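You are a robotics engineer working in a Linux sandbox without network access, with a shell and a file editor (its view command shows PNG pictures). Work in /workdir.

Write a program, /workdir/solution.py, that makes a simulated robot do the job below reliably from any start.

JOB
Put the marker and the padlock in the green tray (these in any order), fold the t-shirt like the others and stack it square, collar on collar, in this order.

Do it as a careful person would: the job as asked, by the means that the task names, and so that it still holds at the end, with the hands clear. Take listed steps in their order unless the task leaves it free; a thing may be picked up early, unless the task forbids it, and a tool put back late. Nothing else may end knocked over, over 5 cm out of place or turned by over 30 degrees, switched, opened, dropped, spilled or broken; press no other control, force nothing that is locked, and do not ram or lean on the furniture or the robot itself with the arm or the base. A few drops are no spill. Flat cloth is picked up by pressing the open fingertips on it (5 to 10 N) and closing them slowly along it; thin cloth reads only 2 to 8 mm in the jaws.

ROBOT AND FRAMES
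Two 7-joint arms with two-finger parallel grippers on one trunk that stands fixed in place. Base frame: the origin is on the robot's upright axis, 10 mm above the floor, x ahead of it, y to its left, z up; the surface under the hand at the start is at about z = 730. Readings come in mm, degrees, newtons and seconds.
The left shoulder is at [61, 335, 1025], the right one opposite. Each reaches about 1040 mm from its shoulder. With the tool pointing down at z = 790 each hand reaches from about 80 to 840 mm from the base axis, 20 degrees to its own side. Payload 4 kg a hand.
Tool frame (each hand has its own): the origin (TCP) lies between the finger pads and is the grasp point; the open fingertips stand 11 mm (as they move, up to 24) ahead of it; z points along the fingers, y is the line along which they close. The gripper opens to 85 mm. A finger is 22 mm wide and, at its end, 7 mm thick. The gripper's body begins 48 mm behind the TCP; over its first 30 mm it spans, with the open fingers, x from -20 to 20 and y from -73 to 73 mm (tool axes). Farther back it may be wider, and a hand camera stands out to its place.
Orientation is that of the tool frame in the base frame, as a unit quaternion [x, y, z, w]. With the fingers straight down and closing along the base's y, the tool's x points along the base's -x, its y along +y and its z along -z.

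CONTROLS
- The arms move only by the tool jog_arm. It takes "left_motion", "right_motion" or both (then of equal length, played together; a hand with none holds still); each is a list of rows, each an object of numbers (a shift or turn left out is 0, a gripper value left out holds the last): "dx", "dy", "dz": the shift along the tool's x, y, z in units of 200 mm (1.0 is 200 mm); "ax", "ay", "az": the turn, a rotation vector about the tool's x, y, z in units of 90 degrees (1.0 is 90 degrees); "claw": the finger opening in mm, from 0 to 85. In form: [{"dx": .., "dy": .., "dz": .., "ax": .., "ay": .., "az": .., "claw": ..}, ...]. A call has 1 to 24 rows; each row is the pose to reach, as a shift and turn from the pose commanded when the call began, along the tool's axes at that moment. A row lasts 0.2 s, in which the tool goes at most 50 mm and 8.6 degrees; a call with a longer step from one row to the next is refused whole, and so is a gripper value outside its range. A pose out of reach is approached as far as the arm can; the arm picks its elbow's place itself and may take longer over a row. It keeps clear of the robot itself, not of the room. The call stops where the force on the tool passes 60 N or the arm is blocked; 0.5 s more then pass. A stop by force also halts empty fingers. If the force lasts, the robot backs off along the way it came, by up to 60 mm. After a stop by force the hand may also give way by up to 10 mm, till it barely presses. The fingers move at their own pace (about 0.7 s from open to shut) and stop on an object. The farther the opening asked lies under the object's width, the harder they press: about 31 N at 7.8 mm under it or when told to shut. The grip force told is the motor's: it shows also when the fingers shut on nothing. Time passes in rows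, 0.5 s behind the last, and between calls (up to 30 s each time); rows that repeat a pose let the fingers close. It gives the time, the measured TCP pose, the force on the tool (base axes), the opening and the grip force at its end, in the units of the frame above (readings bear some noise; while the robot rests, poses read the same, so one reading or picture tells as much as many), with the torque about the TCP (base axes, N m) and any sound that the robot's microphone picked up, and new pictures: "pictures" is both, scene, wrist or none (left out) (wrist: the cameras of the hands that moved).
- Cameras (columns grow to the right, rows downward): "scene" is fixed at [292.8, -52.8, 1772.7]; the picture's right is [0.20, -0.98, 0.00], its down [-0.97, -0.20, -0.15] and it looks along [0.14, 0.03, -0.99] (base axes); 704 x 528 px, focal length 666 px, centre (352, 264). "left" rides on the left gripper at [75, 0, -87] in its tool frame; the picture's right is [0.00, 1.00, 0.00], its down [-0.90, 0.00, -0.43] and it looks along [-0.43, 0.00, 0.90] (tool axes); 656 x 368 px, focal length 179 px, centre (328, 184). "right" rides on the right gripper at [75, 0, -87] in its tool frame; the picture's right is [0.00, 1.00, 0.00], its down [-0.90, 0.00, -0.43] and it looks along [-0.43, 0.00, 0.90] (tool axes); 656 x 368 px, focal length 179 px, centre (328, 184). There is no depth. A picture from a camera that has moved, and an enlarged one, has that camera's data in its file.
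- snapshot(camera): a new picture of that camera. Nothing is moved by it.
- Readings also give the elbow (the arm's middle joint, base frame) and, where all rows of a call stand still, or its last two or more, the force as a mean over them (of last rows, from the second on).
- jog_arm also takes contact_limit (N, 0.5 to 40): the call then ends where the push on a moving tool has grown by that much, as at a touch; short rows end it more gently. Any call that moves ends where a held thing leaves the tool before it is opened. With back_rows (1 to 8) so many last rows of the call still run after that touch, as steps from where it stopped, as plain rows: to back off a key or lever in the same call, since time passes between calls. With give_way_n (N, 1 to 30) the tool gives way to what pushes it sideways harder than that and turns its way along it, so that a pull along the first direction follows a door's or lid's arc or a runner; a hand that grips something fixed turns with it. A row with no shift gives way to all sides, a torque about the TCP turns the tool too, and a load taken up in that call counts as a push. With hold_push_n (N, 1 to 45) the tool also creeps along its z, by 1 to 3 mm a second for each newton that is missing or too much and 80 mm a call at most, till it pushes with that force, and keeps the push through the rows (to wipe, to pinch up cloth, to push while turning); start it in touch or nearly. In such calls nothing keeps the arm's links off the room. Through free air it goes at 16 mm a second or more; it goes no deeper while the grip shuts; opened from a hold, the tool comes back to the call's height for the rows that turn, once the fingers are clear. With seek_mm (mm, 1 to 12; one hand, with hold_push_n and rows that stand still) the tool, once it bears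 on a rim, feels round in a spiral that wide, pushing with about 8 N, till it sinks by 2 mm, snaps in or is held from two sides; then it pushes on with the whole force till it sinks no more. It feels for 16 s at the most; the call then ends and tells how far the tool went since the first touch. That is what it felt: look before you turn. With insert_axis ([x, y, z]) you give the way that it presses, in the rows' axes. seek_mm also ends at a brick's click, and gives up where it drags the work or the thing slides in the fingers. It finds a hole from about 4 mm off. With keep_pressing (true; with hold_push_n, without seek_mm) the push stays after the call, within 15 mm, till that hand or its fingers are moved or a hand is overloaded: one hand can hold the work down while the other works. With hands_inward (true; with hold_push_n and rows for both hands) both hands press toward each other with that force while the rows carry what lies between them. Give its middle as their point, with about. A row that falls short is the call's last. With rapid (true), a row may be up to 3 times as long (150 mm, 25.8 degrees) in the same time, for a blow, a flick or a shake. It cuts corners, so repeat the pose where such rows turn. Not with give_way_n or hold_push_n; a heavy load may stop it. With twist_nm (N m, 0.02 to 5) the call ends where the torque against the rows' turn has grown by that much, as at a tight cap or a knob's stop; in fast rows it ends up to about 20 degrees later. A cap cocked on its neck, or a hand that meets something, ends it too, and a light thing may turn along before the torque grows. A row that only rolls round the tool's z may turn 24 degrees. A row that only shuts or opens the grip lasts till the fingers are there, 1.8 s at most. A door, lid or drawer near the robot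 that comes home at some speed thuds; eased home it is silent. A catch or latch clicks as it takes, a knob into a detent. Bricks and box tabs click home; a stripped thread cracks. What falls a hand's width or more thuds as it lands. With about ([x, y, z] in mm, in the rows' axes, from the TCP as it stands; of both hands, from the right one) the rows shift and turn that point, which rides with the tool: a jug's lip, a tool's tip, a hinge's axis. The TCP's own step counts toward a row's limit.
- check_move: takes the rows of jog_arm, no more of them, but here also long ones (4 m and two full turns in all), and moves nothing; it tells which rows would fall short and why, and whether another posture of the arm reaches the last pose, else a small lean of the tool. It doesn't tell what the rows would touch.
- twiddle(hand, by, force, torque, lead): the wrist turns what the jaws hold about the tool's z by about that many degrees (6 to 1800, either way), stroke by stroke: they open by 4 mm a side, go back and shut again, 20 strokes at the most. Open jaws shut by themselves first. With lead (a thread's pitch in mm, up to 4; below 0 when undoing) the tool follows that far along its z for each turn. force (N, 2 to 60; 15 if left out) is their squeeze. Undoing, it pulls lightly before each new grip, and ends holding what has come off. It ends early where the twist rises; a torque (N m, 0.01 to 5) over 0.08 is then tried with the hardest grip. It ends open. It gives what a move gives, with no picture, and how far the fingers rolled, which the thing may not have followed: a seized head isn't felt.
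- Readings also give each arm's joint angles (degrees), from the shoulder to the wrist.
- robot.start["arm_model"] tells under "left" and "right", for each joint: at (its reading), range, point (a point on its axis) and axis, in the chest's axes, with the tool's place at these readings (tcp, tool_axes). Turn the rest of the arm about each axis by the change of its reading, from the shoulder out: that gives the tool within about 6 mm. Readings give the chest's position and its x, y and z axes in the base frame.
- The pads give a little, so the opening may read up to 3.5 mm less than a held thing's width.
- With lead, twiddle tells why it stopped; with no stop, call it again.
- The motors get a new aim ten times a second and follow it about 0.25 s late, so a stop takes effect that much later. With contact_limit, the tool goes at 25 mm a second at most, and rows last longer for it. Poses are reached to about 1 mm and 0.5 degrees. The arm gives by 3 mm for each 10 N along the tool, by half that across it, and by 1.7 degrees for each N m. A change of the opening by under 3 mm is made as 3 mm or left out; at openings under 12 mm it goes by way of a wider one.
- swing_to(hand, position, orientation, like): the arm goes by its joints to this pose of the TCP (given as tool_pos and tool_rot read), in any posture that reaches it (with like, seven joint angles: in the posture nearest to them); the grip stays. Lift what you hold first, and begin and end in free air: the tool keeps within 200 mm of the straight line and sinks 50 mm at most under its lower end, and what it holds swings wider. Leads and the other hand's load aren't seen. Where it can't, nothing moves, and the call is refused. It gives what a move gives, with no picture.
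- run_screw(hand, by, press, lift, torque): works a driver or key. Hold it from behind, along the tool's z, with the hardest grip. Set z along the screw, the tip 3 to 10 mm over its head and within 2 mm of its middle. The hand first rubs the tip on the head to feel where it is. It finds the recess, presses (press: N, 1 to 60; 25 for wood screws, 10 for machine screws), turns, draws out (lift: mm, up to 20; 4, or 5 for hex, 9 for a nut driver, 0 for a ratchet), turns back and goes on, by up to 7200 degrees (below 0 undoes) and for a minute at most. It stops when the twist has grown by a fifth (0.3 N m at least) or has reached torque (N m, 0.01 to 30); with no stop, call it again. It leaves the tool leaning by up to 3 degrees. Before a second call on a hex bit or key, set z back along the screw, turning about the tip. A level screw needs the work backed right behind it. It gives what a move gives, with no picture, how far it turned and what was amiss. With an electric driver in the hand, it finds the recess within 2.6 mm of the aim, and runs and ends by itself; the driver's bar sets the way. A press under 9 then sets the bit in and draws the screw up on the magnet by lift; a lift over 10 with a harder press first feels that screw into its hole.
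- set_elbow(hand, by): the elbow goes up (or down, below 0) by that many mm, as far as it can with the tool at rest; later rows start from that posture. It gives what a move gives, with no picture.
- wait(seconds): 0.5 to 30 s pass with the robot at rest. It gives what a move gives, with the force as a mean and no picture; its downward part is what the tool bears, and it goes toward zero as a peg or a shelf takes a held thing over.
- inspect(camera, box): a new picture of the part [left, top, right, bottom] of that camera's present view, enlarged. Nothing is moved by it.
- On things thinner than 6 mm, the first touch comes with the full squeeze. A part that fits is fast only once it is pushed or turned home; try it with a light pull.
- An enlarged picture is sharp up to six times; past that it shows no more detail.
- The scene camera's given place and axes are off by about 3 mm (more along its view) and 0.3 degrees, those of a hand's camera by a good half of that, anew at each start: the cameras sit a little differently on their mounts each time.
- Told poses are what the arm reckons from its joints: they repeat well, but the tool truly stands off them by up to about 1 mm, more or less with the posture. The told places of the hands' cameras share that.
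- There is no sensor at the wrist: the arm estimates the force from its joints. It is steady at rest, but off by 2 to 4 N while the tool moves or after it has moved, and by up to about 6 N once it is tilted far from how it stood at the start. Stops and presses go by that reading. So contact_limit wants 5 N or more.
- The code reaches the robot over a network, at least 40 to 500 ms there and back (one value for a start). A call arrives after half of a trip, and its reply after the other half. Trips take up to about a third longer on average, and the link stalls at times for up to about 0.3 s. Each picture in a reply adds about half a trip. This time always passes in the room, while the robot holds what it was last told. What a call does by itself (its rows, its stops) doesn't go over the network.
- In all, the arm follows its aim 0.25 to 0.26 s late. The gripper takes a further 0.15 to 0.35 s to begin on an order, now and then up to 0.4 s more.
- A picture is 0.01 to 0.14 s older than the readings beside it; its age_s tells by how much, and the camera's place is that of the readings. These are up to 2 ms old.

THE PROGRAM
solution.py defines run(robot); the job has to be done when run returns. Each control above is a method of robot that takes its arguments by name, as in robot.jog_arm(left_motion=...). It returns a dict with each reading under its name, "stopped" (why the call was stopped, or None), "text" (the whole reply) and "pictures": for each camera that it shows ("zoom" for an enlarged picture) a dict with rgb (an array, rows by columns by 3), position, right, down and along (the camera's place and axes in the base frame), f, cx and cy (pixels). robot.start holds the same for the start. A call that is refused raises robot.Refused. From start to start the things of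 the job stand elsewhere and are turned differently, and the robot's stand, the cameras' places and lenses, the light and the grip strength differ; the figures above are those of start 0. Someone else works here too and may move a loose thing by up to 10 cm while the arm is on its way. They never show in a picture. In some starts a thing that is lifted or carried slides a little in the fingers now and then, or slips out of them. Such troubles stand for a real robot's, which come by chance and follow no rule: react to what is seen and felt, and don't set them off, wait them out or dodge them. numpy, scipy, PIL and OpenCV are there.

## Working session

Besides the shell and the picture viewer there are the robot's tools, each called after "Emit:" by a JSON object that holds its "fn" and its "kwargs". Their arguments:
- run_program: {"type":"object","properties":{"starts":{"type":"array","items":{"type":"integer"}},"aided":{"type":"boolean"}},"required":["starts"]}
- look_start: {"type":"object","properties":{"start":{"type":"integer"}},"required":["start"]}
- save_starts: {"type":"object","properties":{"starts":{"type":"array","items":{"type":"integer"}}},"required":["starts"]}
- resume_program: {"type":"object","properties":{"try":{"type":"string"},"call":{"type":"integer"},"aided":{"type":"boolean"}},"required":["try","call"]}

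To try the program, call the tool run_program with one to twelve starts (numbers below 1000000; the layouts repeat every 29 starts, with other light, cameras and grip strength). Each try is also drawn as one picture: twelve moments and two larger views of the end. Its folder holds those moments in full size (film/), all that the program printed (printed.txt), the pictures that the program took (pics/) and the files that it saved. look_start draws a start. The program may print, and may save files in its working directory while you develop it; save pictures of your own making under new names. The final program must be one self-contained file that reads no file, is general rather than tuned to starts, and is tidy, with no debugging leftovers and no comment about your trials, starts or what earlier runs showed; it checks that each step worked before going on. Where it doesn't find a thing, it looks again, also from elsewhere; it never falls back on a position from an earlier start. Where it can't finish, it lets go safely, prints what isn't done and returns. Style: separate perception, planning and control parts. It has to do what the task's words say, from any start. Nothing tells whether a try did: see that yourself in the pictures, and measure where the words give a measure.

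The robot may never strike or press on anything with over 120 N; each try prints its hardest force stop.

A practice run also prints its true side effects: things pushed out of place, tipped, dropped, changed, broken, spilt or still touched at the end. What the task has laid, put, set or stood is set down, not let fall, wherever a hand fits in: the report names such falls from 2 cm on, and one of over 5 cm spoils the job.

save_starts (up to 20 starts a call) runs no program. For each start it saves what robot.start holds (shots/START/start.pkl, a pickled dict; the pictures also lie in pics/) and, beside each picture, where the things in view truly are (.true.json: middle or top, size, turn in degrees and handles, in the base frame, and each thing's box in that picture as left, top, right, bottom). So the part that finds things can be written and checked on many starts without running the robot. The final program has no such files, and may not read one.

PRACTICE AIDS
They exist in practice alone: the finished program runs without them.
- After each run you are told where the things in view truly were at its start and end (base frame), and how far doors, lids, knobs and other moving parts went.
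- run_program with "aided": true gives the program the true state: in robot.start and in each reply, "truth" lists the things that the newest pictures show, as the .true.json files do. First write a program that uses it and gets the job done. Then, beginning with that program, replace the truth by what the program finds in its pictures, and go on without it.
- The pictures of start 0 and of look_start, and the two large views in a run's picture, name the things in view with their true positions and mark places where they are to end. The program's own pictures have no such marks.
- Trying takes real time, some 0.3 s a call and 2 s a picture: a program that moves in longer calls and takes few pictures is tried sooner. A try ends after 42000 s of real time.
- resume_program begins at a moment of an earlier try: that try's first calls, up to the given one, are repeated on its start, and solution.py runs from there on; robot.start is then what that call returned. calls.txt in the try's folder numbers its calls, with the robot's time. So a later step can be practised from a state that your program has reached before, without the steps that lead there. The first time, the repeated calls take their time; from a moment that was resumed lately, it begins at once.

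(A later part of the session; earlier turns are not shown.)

View /workdir/out/close085.png

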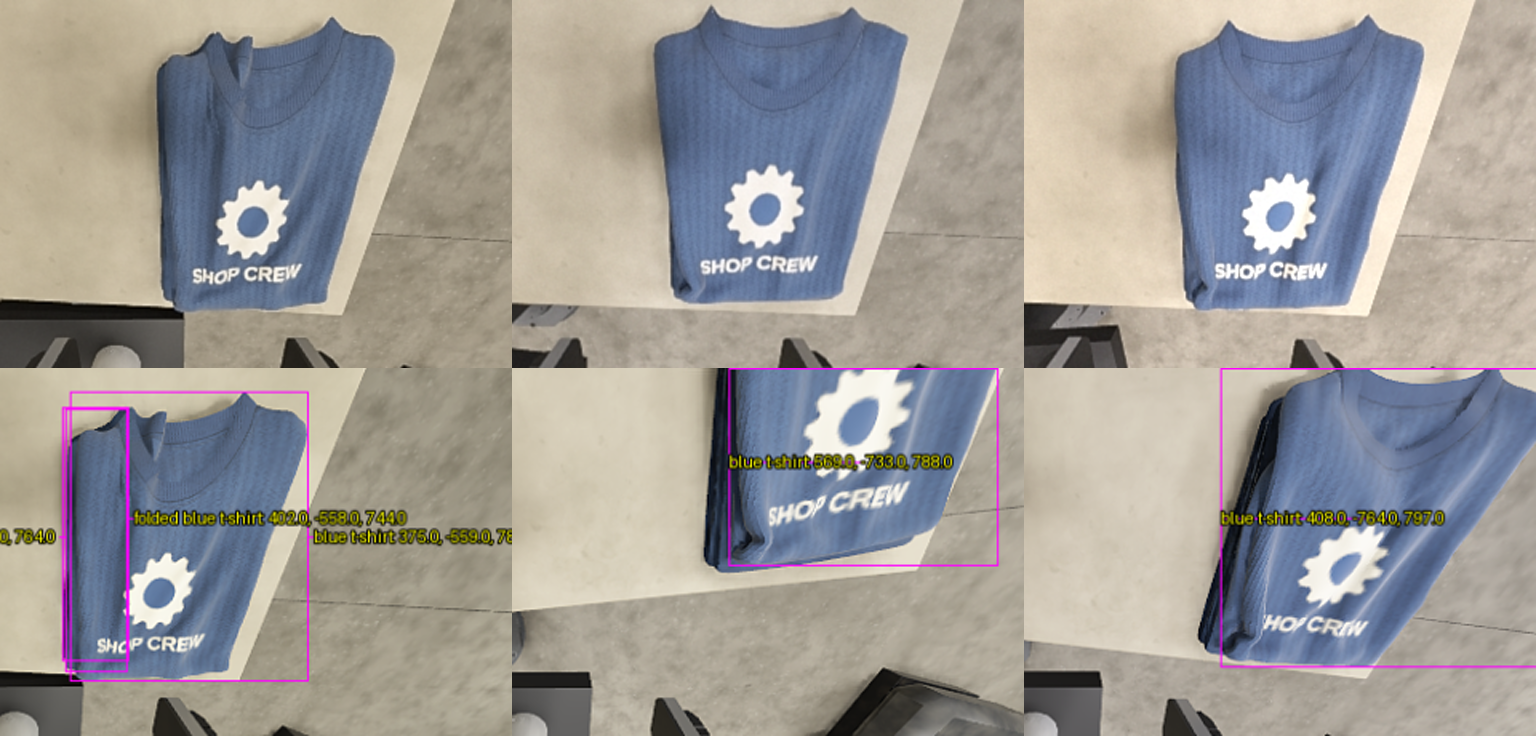

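View /workdir/runs/085_start583/film.png

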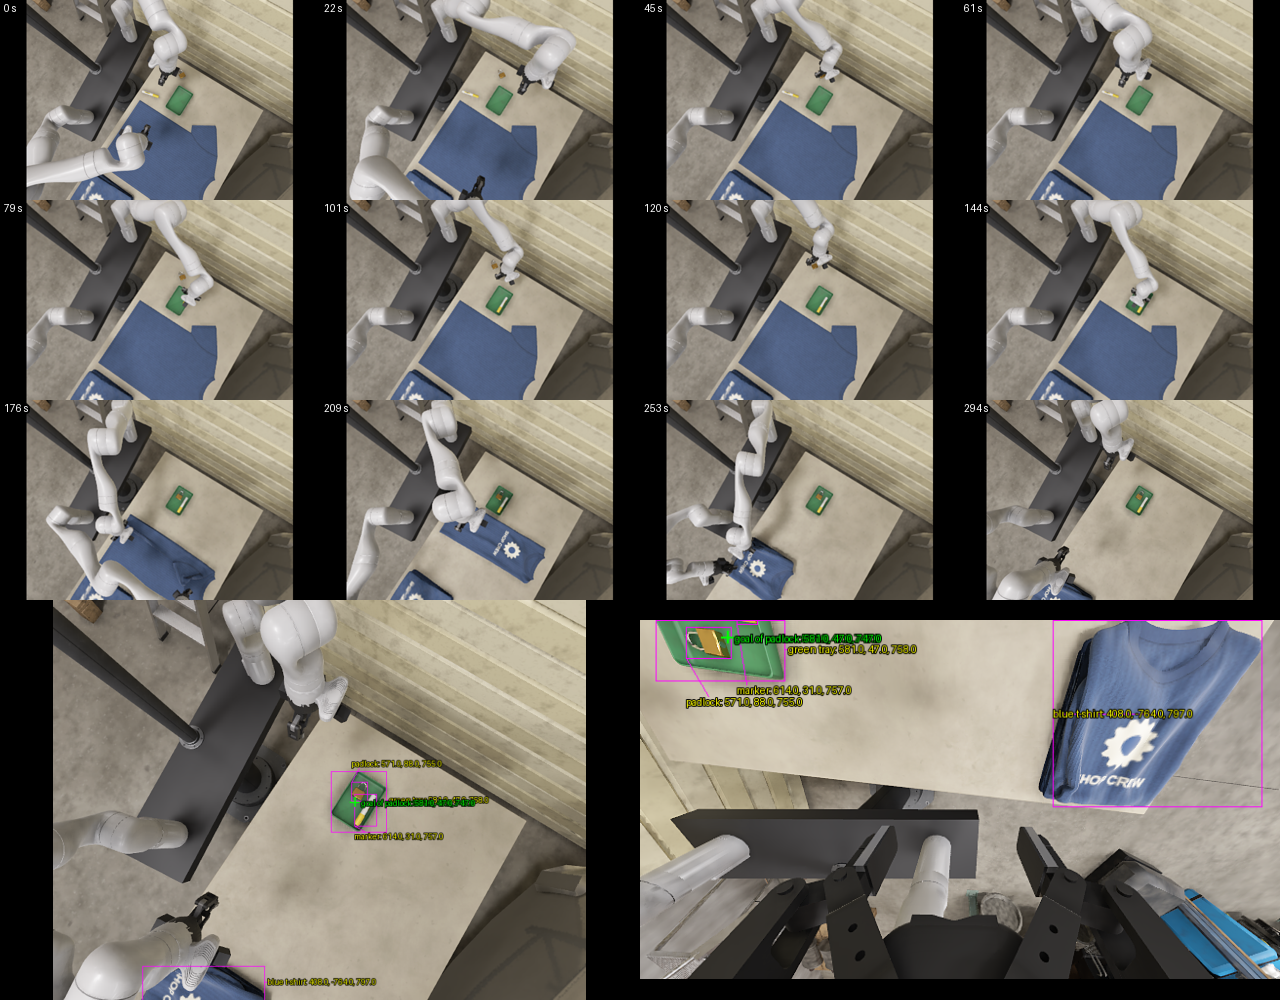

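Emit:
{"fn": "run_program", "kwargs": {"starts": [585,586,587,588,589,590,591,592,593,594,595,596]}}

```text
start 585: the program ran to its end; ended at 235 s after 97 calls; force stops 0; side effects: none; picture: runs/086_start585/film.png
truly, at the start (base frame, mm): marker middle [364.0, 292.0, 744.0], turned -151.0 degrees; finds top [514.0, 214.0, 738.0], turned -90.0 degrees; padlock middle [398.0, 140.0, 742.0], turned -86.0 degrees; blue t-shirt middle [651.0, -175.0, 736.0], its own corners (two of the hem, then the upper outer ends) [[285.0, -426.0, 736.0], [282.0, 71.0, 736.0], [831.0, 188.0, 736.0], [836.0, -536.0, 736.0]], the middle of its top edge [964.0, -173.0, 736.0], 100% lying open; green tray middle [514.0, 214.0, 749.0], turned -90.0 degrees
truly, at the end (base frame, mm): marker middle [490.0, 227.0, 748.0], turned 90.0 degrees; finds top [514.0, 214.0, 738.0], turned -90.0 degrees; padlock middle [528.0, 172.0, 746.0], turned 180.0 degrees; blue t-shirt middle [456.0, -618.0, 788.0], its own corners (two of the hem, then the upper outer ends) [[591.0, -585.0, 783.0], [617.0, -648.0, 778.0], [525.0, -566.0, 801.0], [530.0, -621.0, 789.0]], the middle of its top edge [628.0, -596.0, 775.0], 26% lying open; green tray middle [514.0, 214.0, 749.0], turned -90.0 degrees; folded blue t-shirt middle [460.0, -616.0, 764.0], turned -83.0 degrees; folded blue t-shirt middle [475.0, -607.0, 743.0], turned -85.0 degrees

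start 586: the program ran to its end; ended at 260 s after 97 calls; force stops 0; side effects: none; picture: runs/086_start586/film.png
truly, at the start (base frame, mm): marker middle [335.0, 127.0, 754.0], turned -10.0 degrees; finds top [522.0, 230.0, 749.0], turned -85.0 degrees; padlock middle [356.0, 250.0, 753.0], turned 133.0 degrees; blue t-shirt middle [688.0, -148.0, 747.0], its own corners (two of the hem, then the upper outer ends) [[341.0, -426.0, 747.0], [302.0, 70.0, 747.0], [841.0, 227.0, 746.0], [898.0, -495.0, 746.0]], the middle of its top edge [1000.0, -123.0, 746.0], 100% lying open; green tray middle [522.0, 230.0, 760.0], turned -85.0 degrees
truly, at the end (base frame, mm): marker middle [499.0, 217.0, 758.0], turned -86.0 degrees; finds top [522.0, 230.0, 749.0], turned -85.0 degrees; padlock middle [534.0, 269.0, 757.0], turned 5.0 degrees; blue t-shirt middle [513.0, -605.0, 799.0], its own corners (two of the hem, then the upper outer ends) [[643.0, -571.0, 792.0], [650.0, -623.0, 800.0], [584.0, -558.0, 811.0], [602.0, -596.0, 796.0]], the middle of its top edge [683.0, -578.0, 786.0], 26% lying open; green tray middle [522.0, 230.0, 760.0], turned -85.0 degrees; folded blue t-shirt middle [517.0, -604.0, 774.0], turned -83.0 degrees; folded blue t-shirt middle [532.0, -601.0, 754.0], turned -85.0 degrees

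start 587: the program ran to its end; ended at 214 s after 97 calls; force stops 0; side effects: none; picture: runs/086_start587/film.png
truly, at the start (base frame, mm): marker middle [364.0, 250.0, 759.0], turned 7.0 degrees; finds top [531.0, 302.0, 754.0], turned -86.0 degrees; padlock middle [401.0, 337.0, 758.0], turned 138.0 degrees; blue t-shirt middle [691.0, -78.0, 752.0], its own corners (two of the hem, then the upper outer ends) [[341.0, -350.0, 751.0], [308.0, 146.0, 751.0], [850.0, 295.0, 751.0], [897.0, -428.0, 751.0]], the middle of its top edge [1004.0, -58.0, 751.0], 100% lying open; green tray middle [531.0, 302.0, 765.0], turned -86.0 degrees
truly, at the end (base frame, mm): marker middle [506.0, 289.0, 763.0], turned -86.0 degrees; finds top [531.0, 302.0, 754.0], turned -86.0 degrees; padlock middle [541.0, 346.0, 762.0], turned -177.0 degrees; blue t-shirt middle [507.0, -525.0, 804.0], its own corners (two of the hem, then the upper outer ends) [[656.0, -484.0, 798.0], [655.0, -582.0, 799.0], [562.0, -463.0, 805.0], [583.0, -528.0, 802.0]], the middle of its top edge [686.0, -512.0, 790.0], 26% lying open; folded blue t-shirt middle [518.0, -524.0, 779.0], turned -86.0 degrees; folded blue t-shirt middle [534.0, -523.0, 759.0], turned -88.0 degrees; green tray middle [531.0, 302.0, 765.0], turned -86.0 degrees

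start 588: the program ran to its end; ended at 212 s after 97 calls; force stops 0; side effects: none; picture: runs/086_start588/film.png
truly, at the start (base frame, mm): marker middle [449.0, 163.0, 757.0], turned -1.0 degrees; finds top [611.0, 155.0, 751.0], turned -97.0 degrees; padlock middle [503.0, 260.0, 755.0], turned -59.0 degrees; blue t-shirt middle [698.0, -248.0, 749.0], its own corners (two of the hem, then the upper outer ends) [[304.0, -451.0, 749.0], [363.0, 43.0, 749.0], [923.0, 89.0, 749.0], [836.0, -630.0, 748.0]], the middle of its top edge [1009.0, -286.0, 749.0], 100% lying open; green tray middle [611.0, 155.0, 762.0], turned -97.0 degrees
truly, at the end (base frame, mm): marker middle [588.0, 150.0, 761.0], turned -97.0 degrees; finds top [611.0, 155.0, 751.0], turned -97.0 degrees; padlock middle [633.0, 195.0, 759.0], turned 173.0 degrees; blue t-shirt middle [436.0, -655.0, 800.0], its own corners (two of the hem, then the upper outer ends) [[575.0, -629.0, 795.0], [592.0, -744.0, 791.0], [507.0, -611.0, 803.0], [520.0, -671.0, 793.0]], the middle of its top edge [611.0, -664.0, 788.0], 26% lying open; folded blue t-shirt middle [445.0, -655.0, 776.0], turned -93.0 degrees; green tray middle [611.0, 155.0, 762.0], turned -97.0 degrees; folded blue t-shirt middle [460.0, -652.0, 756.0], turned -94.0 degrees

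start 589: the program ran to its end; ended at 207 s after 97 calls; force stops 0; side effects: none; picture: runs/086_start589/film.png
truly, at the start (base frame, mm): marker middle [336.0, 145.0, 745.0], turned -19.0 degrees; finds top [475.0, 200.0, 740.0], turned -91.0 degrees; padlock middle [356.0, 383.0, 744.0], turned 61.0 degrees; blue t-shirt middle [602.0, -193.0, 738.0], its own corners (two of the hem, then the upper outer ends) [[229.0, -434.0, 737.0], [240.0, 64.0, 737.0], [792.0, 165.0, 737.0], [776.0, -559.0, 737.0]], the middle of its top edge [915.0, -200.0, 737.0], 100% lying open; green tray middle [475.0, 200.0, 751.0], turned -91.0 degrees
truly, at the end (base frame, mm): marker middle [447.0, 186.0, 750.0], turned -91.0 degrees; finds top [475.0, 200.0, 740.0], turned -91.0 degrees; padlock middle [487.0, 234.0, 748.0], turned 0.0 degrees; blue t-shirt middle [386.0, -642.0, 790.0], its own corners (two of the hem, then the upper outer ends) [[529.0, -612.0, 777.0], [517.0, -655.0, 786.0], [450.0, -580.0, 796.0], [465.0, -667.0, 784.0]], the middle of its top edge [562.0, -632.0, 777.0], 26% lying open; green tray middle [475.0, 200.0, 751.0], turned -91.0 degrees; folded blue t-shirt middle [398.0, -641.0, 765.0], turned -87.0 degrees; folded blue t-shirt middle [413.0, -635.0, 745.0], turned -88.0 degrees

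start 590: the program ran to its end; ended at 231 s after 97 calls; force stops 0; side effects: none; picture: runs/086_start590/film.png
truly, at the start (base frame, mm): marker middle [359.0, 257.0, 741.0], turned 29.0 degrees; finds top [536.0, 299.0, 736.0], turned -89.0 degrees; padlock middle [346.0, 422.0, 740.0], turned -177.0 degrees; blue t-shirt middle [680.0, -88.0, 734.0], its own corners (two of the hem, then the upper outer ends) [[319.0, -345.0, 733.0], [308.0, 152.0, 733.0], [854.0, 278.0, 733.0], [871.0, -446.0, 733.0]], the middle of its top edge [993.0, -81.0, 733.0], 100% lying open; green tray middle [536.0, 299.0, 747.0], turned -89.0 degrees
truly, at the end (base frame, mm): marker middle [510.0, 287.0, 745.0], turned -89.0 degrees; finds top [536.0, 299.0, 736.0], turned -89.0 degrees; padlock middle [549.0, 341.0, 744.0], turned -179.0 degrees; blue t-shirt middle [483.0, -527.0, 785.0], its own corners (two of the hem, then the upper outer ends) [[622.0, -498.0, 776.0], [625.0, -559.0, 781.0], [559.0, -493.0, 793.0], [585.0, -584.0, 791.0]], the middle of its top edge [655.0, -514.0, 773.0], 27% lying open; folded blue t-shirt middle [489.0, -528.0, 761.0], turned -86.0 degrees; folded blue t-shirt middle [503.0, -525.0, 741.0], turned -88.0 degrees; green tray middle [536.0, 299.0, 747.0], turned -89.0 degrees

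start 591: the program ran to its end; ended at 231 s after 97 calls; force stops 0; side effects: none; picture: runs/086_start591/film.png
truly, at the start (base frame, mm): marker middle [388.0, 97.0, 753.0], turned 15.0 degrees; finds top [527.0, 163.0, 747.0], turned -90.0 degrees; padlock middle [376.0, 218.0, 751.0], turned -2.0 degrees; blue t-shirt middle [661.0, -228.0, 745.0], its own corners (two of the hem, then the upper outer ends) [[293.0, -475.0, 745.0], [295.0, 22.0, 745.0], [845.0, 134.0, 745.0], [842.0, -590.0, 744.0]], the middle of its top edge [974.0, -229.0, 745.0], 100% lying open; green tray middle [527.0, 163.0, 758.0], turned -90.0 degrees
truly, at the end (base frame, mm): marker middle [502.0, 152.0, 757.0], turned -90.0 degrees; finds top [527.0, 163.0, 747.0], turned -90.0 degrees; padlock middle [541.0, 202.0, 755.0], turned 0.0 degrees; blue t-shirt middle [448.0, -681.0, 796.0], its own corners (two of the hem, then the upper outer ends) [[591.0, -643.0, 788.0], [608.0, -738.0, 790.0], [526.0, -631.0, 804.0], [530.0, -705.0, 788.0]], the middle of its top edge [623.0, -668.0, 784.0], 26% lying open; green tray middle [527.0, 163.0, 758.0], turned -90.0 degrees; folded blue t-shirt middle [457.0, -678.0, 773.0], turned -87.0 degrees

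start 592: the program ran to its end; ended at 212 s after 97 calls; force stops 0; side effects: none; picture: runs/086_start592/film.png
truly, at the start (base frame, mm): marker middle [387.0, 86.0, 754.0], turned -10.0 degrees; finds top [530.0, 196.0, 749.0], turned -86.0 degrees; padlock middle [394.0, 204.0, 753.0], turned 47.0 degrees; blue t-shirt middle [692.0, -183.0, 747.0], its own corners (two of the hem, then the upper outer ends) [[342.0, -457.0, 747.0], [308.0, 40.0, 747.0], [849.0, 190.0, 746.0], [898.0, -532.0, 746.0]], the middle of its top edge [1004.0, -162.0, 746.0], 100% lying open; green tray middle [530.0, 196.0, 760.0], turned -86.0 degrees
truly, at the end (base frame, mm): marker middle [499.0, 182.0, 759.0], turned -86.0 degrees; finds top [530.0, 196.0, 749.0], turned -86.0 degrees; padlock middle [541.0, 236.0, 757.0], turned 4.0 degrees; blue t-shirt middle [514.0, -629.0, 798.0], its own corners (two of the hem, then the upper outer ends) [[636.0, -590.0, 790.0], [684.0, -682.0, 789.0], [581.0, -576.0, 810.0], [608.0, -664.0, 798.0]], the middle of its top edge [687.0, -602.0, 786.0], 27% lying open; green tray middle [530.0, 196.0, 760.0], turned -86.0 degrees; folded blue t-shirt middle [522.0, -633.0, 774.0], turned -83.0 degrees; folded blue t-shirt middle [536.0, -628.0, 754.0], turned -84.0 degrees

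start 593: the program ran to its end; ended at 232 s after 98 calls; force stops 0; side effects: none; picture: runs/086_start593/film.png
truly, at the start (base frame, mm): marker middle [386.0, 181.0, 751.0], turned -18.0 degrees; finds top [532.0, 221.0, 746.0], turned -94.0 degrees; padlock middle [321.0, 267.0, 750.0], turned -151.0 degrees; blue t-shirt middle [637.0, -178.0, 744.0], its own corners (two of the hem, then the upper outer ends) [[252.0, -398.0, 744.0], [290.0, 98.0, 744.0], [847.0, 170.0, 743.0], [792.0, -552.0, 743.0]], the middle of its top edge [950.0, -201.0, 744.0], 100% lying open; green tray middle [532.0, 221.0, 757.0], turned -94.0 degrees
truly, at the end (base frame, mm): marker middle [506.0, 208.0, 755.0], turned -95.0 degrees; finds top [532.0, 221.0, 746.0], turned -94.0 degrees; padlock middle [547.0, 256.0, 754.0], turned 175.0 degrees; blue t-shirt middle [384.0, -594.0, 796.0], its own corners (two of the hem, then the upper outer ends) [[522.0, -577.0, 789.0], [536.0, -651.0, 787.0], [472.0, -553.0, 812.0], [470.0, -642.0, 789.0]], the middle of its top edge [559.0, -597.0, 783.0], 25% lying open; folded blue t-shirt middle [398.0, -595.0, 771.0], turned -91.0 degrees; green tray middle [532.0, 221.0, 757.0], turned -94.0 degrees; folded blue t-shirt middle [413.0, -594.0, 751.0], turned -93.0 degrees

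start 594: the program ran to its end; ended at 206 s after 97 calls; force stops 0; side effects: none; picture: runs/086_start594/film.png
truly, at the start (base frame, mm): marker middle [323.0, 224.0, 745.0], turned 7.0 degrees; finds top [474.0, 264.0, 740.0], turned -90.0 degrees; padlock middle [301.0, 327.0, 744.0], turned -73.0 degrees; blue t-shirt middle [606.0, -127.0, 738.0], its own corners (two of the hem, then the upper outer ends) [[237.0, -373.0, 738.0], [240.0, 125.0, 738.0], [791.0, 234.0, 737.0], [785.0, -490.0, 737.0]], the middle of its top edge [919.0, -129.0, 738.0], 100% lying open; green tray middle [474.0, 264.0, 751.0], turned -90.0 degrees
truly, at the end (base frame, mm): marker middle [449.0, 255.0, 749.0], turned -90.0 degrees; finds top [474.0, 265.0, 740.0], turned -90.0 degrees; padlock middle [489.0, 308.0, 748.0], turned 179.0 degrees; blue t-shirt middle [391.0, -566.0, 790.0], its own corners (two of the hem, then the upper outer ends) [[534.0, -547.0, 777.0], [538.0, -600.0, 785.0], [462.0, -515.0, 795.0], [473.0, -585.0, 793.0]], the middle of its top edge [566.0, -550.0, 777.0], 26% lying open; folded blue t-shirt middle [401.0, -564.0, 765.0], turned -88.0 degrees; folded blue t-shirt middle [416.0, -562.0, 745.0], turned -89.0 degrees; green tray middle [474.0, 265.0, 751.0], turned -90.0 degrees

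start 595: the program ran to its end; ended at 219 s after 97 calls; force stops 0; side effects: none; picture: runs/086_start595/film.png
truly, at the start (base frame, mm): marker middle [319.0, 109.0, 755.0], turned 14.0 degrees; finds top [495.0, 196.0, 749.0], turned -90.0 degrees; padlock middle [355.0, 235.0, 753.0], turned -97.0 degrees; blue t-shirt middle [631.0, -194.0, 747.0], its own corners (two of the hem, then the upper outer ends) [[264.0, -443.0, 747.0], [263.0, 54.0, 747.0], [812.0, 169.0, 747.0], [814.0, -555.0, 746.0]], the middle of its top edge [944.0, -193.0, 747.0], 100% lying open; green tray middle [495.0, 196.0, 760.0], turned -90.0 degrees
truly, at the end (base frame, mm): marker middle [473.0, 186.0, 759.0], turned -90.0 degrees; finds top [495.0, 196.0, 749.0], turned -90.0 degrees; padlock middle [512.0, 238.0, 757.0], turned 180.0 degrees; blue t-shirt middle [428.0, -638.0, 798.0], its own corners (two of the hem, then the upper outer ends) [[593.0, -580.0, 787.0], [593.0, -710.0, 791.0], [498.0, -584.0, 801.0], [509.0, -675.0, 792.0]], the middle of its top edge [602.0, -626.0, 786.0], 26% lying open; green tray middle [495.0, 196.0, 760.0], turned -90.0 degrees; folded blue t-shirt middle [433.0, -633.0, 774.0], turned -87.0 degrees; folded blue t-shirt middle [448.0, -629.0, 754.0], turned -89.0 degrees

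start 596: the program ran to its end; ended at 214 s after 97 calls; force stops 0; side effects: none; picture: runs/086_start596/film.png
truly, at the start (base frame, mm): marker middle [352.0, 183.0, 753.0], turned 27.0 degrees; finds top [504.0, 232.0, 748.0], turned -83.0 degrees; padlock middle [318.0, 302.0, 752.0], turned -59.0 degrees; blue t-shirt middle [683.0, -140.0, 746.0], its own corners (two of the hem, then the upper outer ends) [[347.0, -430.0, 745.0], [290.0, 64.0, 745.0], [822.0, 241.0, 745.0], [906.0, -478.0, 745.0]], the middle of its top edge [994.0, -104.0, 745.0], 100% lying open; green tray middle [504.0, 232.0, 759.0], turned -83.0 degrees
truly, at the end (base frame, mm): marker middle [481.0, 221.0, 757.0], turned -83.0 degrees; finds top [504.0, 232.0, 748.0], turned -83.0 degrees; padlock middle [513.0, 275.0, 756.0], turned -174.0 degrees; blue t-shirt middle [524.0, -625.0, 797.0], its own corners (two of the hem, then the upper outer ends) [[651.0, -575.0, 788.0], [661.0, -628.0, 800.0], [585.0, -563.0, 812.0], [608.0, -644.0, 794.0]], the middle of its top edge [699.0, -601.0, 784.0], 26% lying open; green tray middle [504.0, 232.0, 759.0], turned -83.0 degrees; folded blue t-shirt middle [531.0, -621.0, 773.0], turned -81.0 degrees; folded blue t-shirt middle [546.0, -617.0, 753.0], turned -83.0 degrees
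```

```bash
cd /workdir && python dev/fin4.py 086; cmp solution.py dev/final083.py && echo same; cat runs/086_*/printed.txt
```

```text
585 strip w 259 collar  -5 pyaw  6 | over L  1 R  3 far 14 | collar   3 span 147
586 strip w 257 collar   2 pyaw  8 | over L  2 R  1 far 12 | collar   6 span 147
587 strip w 264 collar -11 pyaw  4 | over L  1 R  1 far  8 | collar   1 span 152
588 strip w 267 collar -10 pyaw -4 | over L  1 R  2 far 12 | collar   1 span 149
589 strip w 256 collar  -6 pyaw  3 | over L  1 R  2 far  6 | collar   2 span 151
590 strip w 253 collar  -5 pyaw  4 | over L 12 R  1 far 10 | collar   4 span 151
591 strip w 259 collar  -6 pyaw  3 | over L  2 R  6 far  8 | collar   3 span 151
592 strip w 261 collar  -4 pyaw  7 | over L 18 R  1 far 13 | collar  12 span 152
593 strip w 256 collar -10 pyaw -1 | over L  3 R  1 far  2 | collar   2 span 151
594 strip w 255 collar  -0 pyaw  2 | over L  1 R  2 far  8 | collar  10 span 152
595 strip w 255 collar   4 pyaw  2 | over L  1 R  7 far 10 | collar   2 span 151
596 strip w 260 collar  -5 pyaw  9 | over L  2 R  9 far 11 | collar  -3 span 152
same
```

View /workdir/out/o.png

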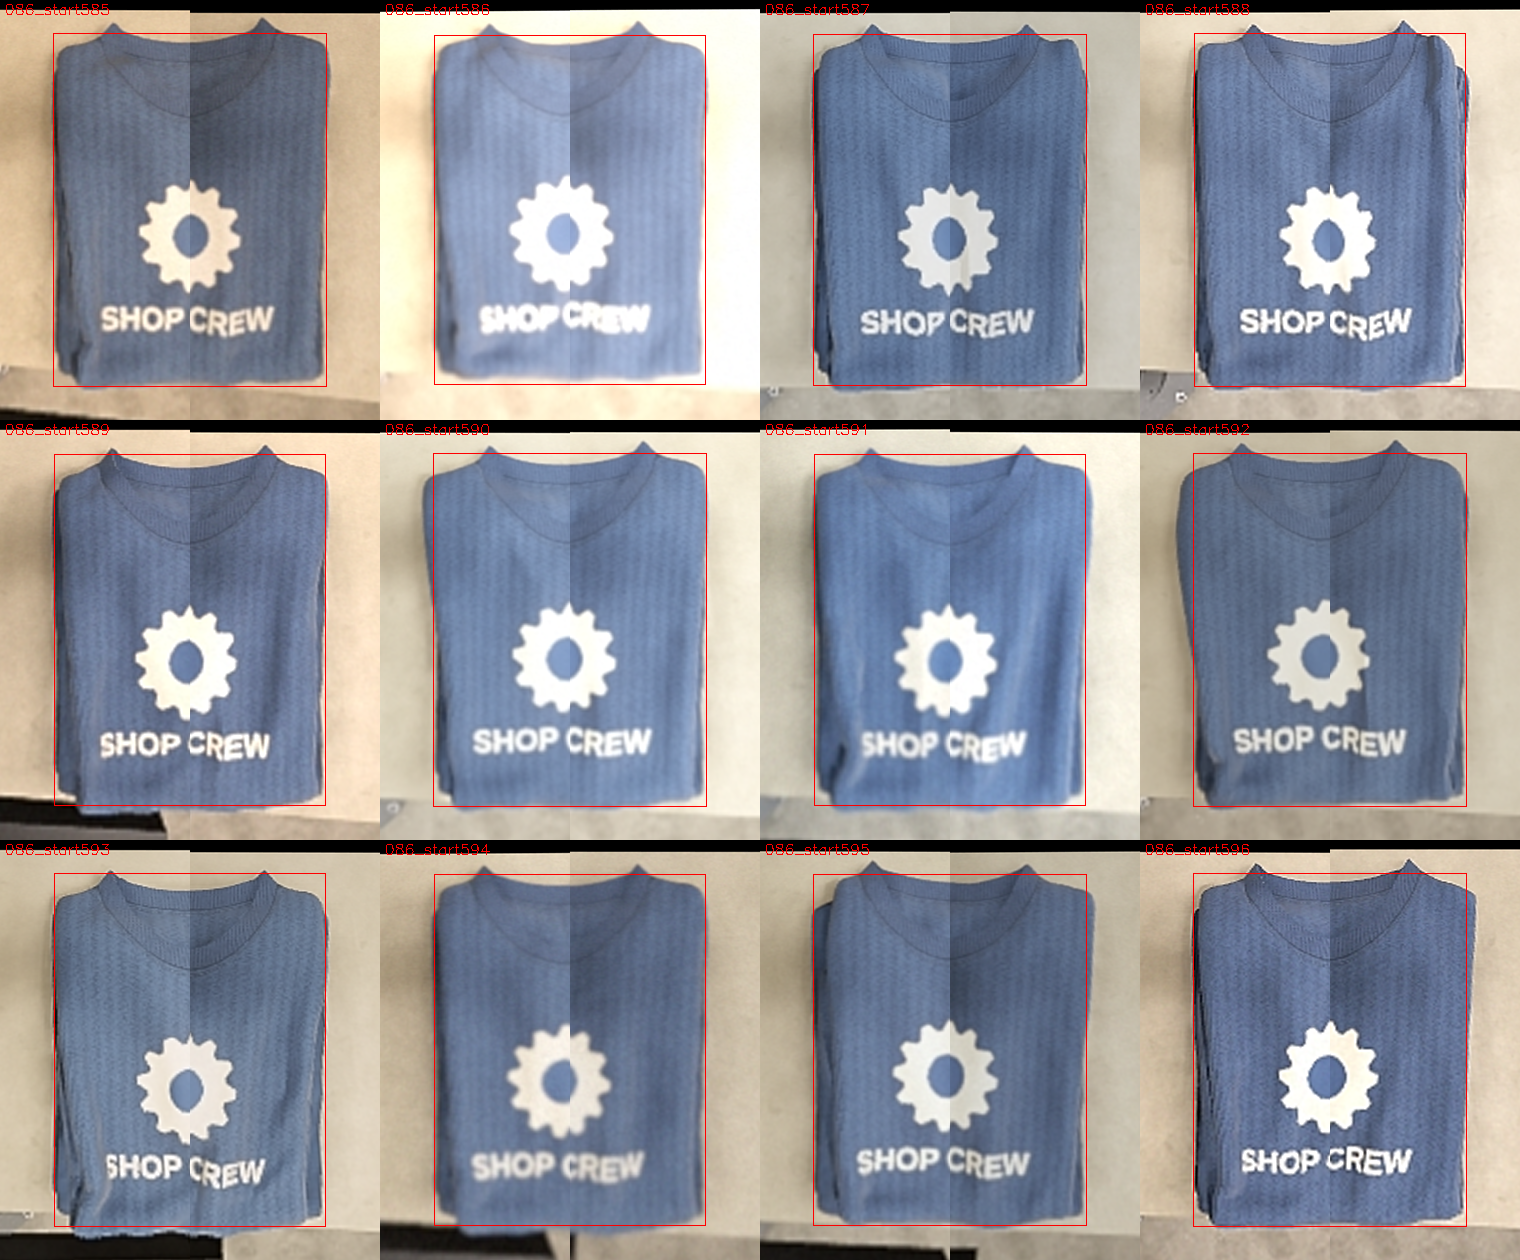

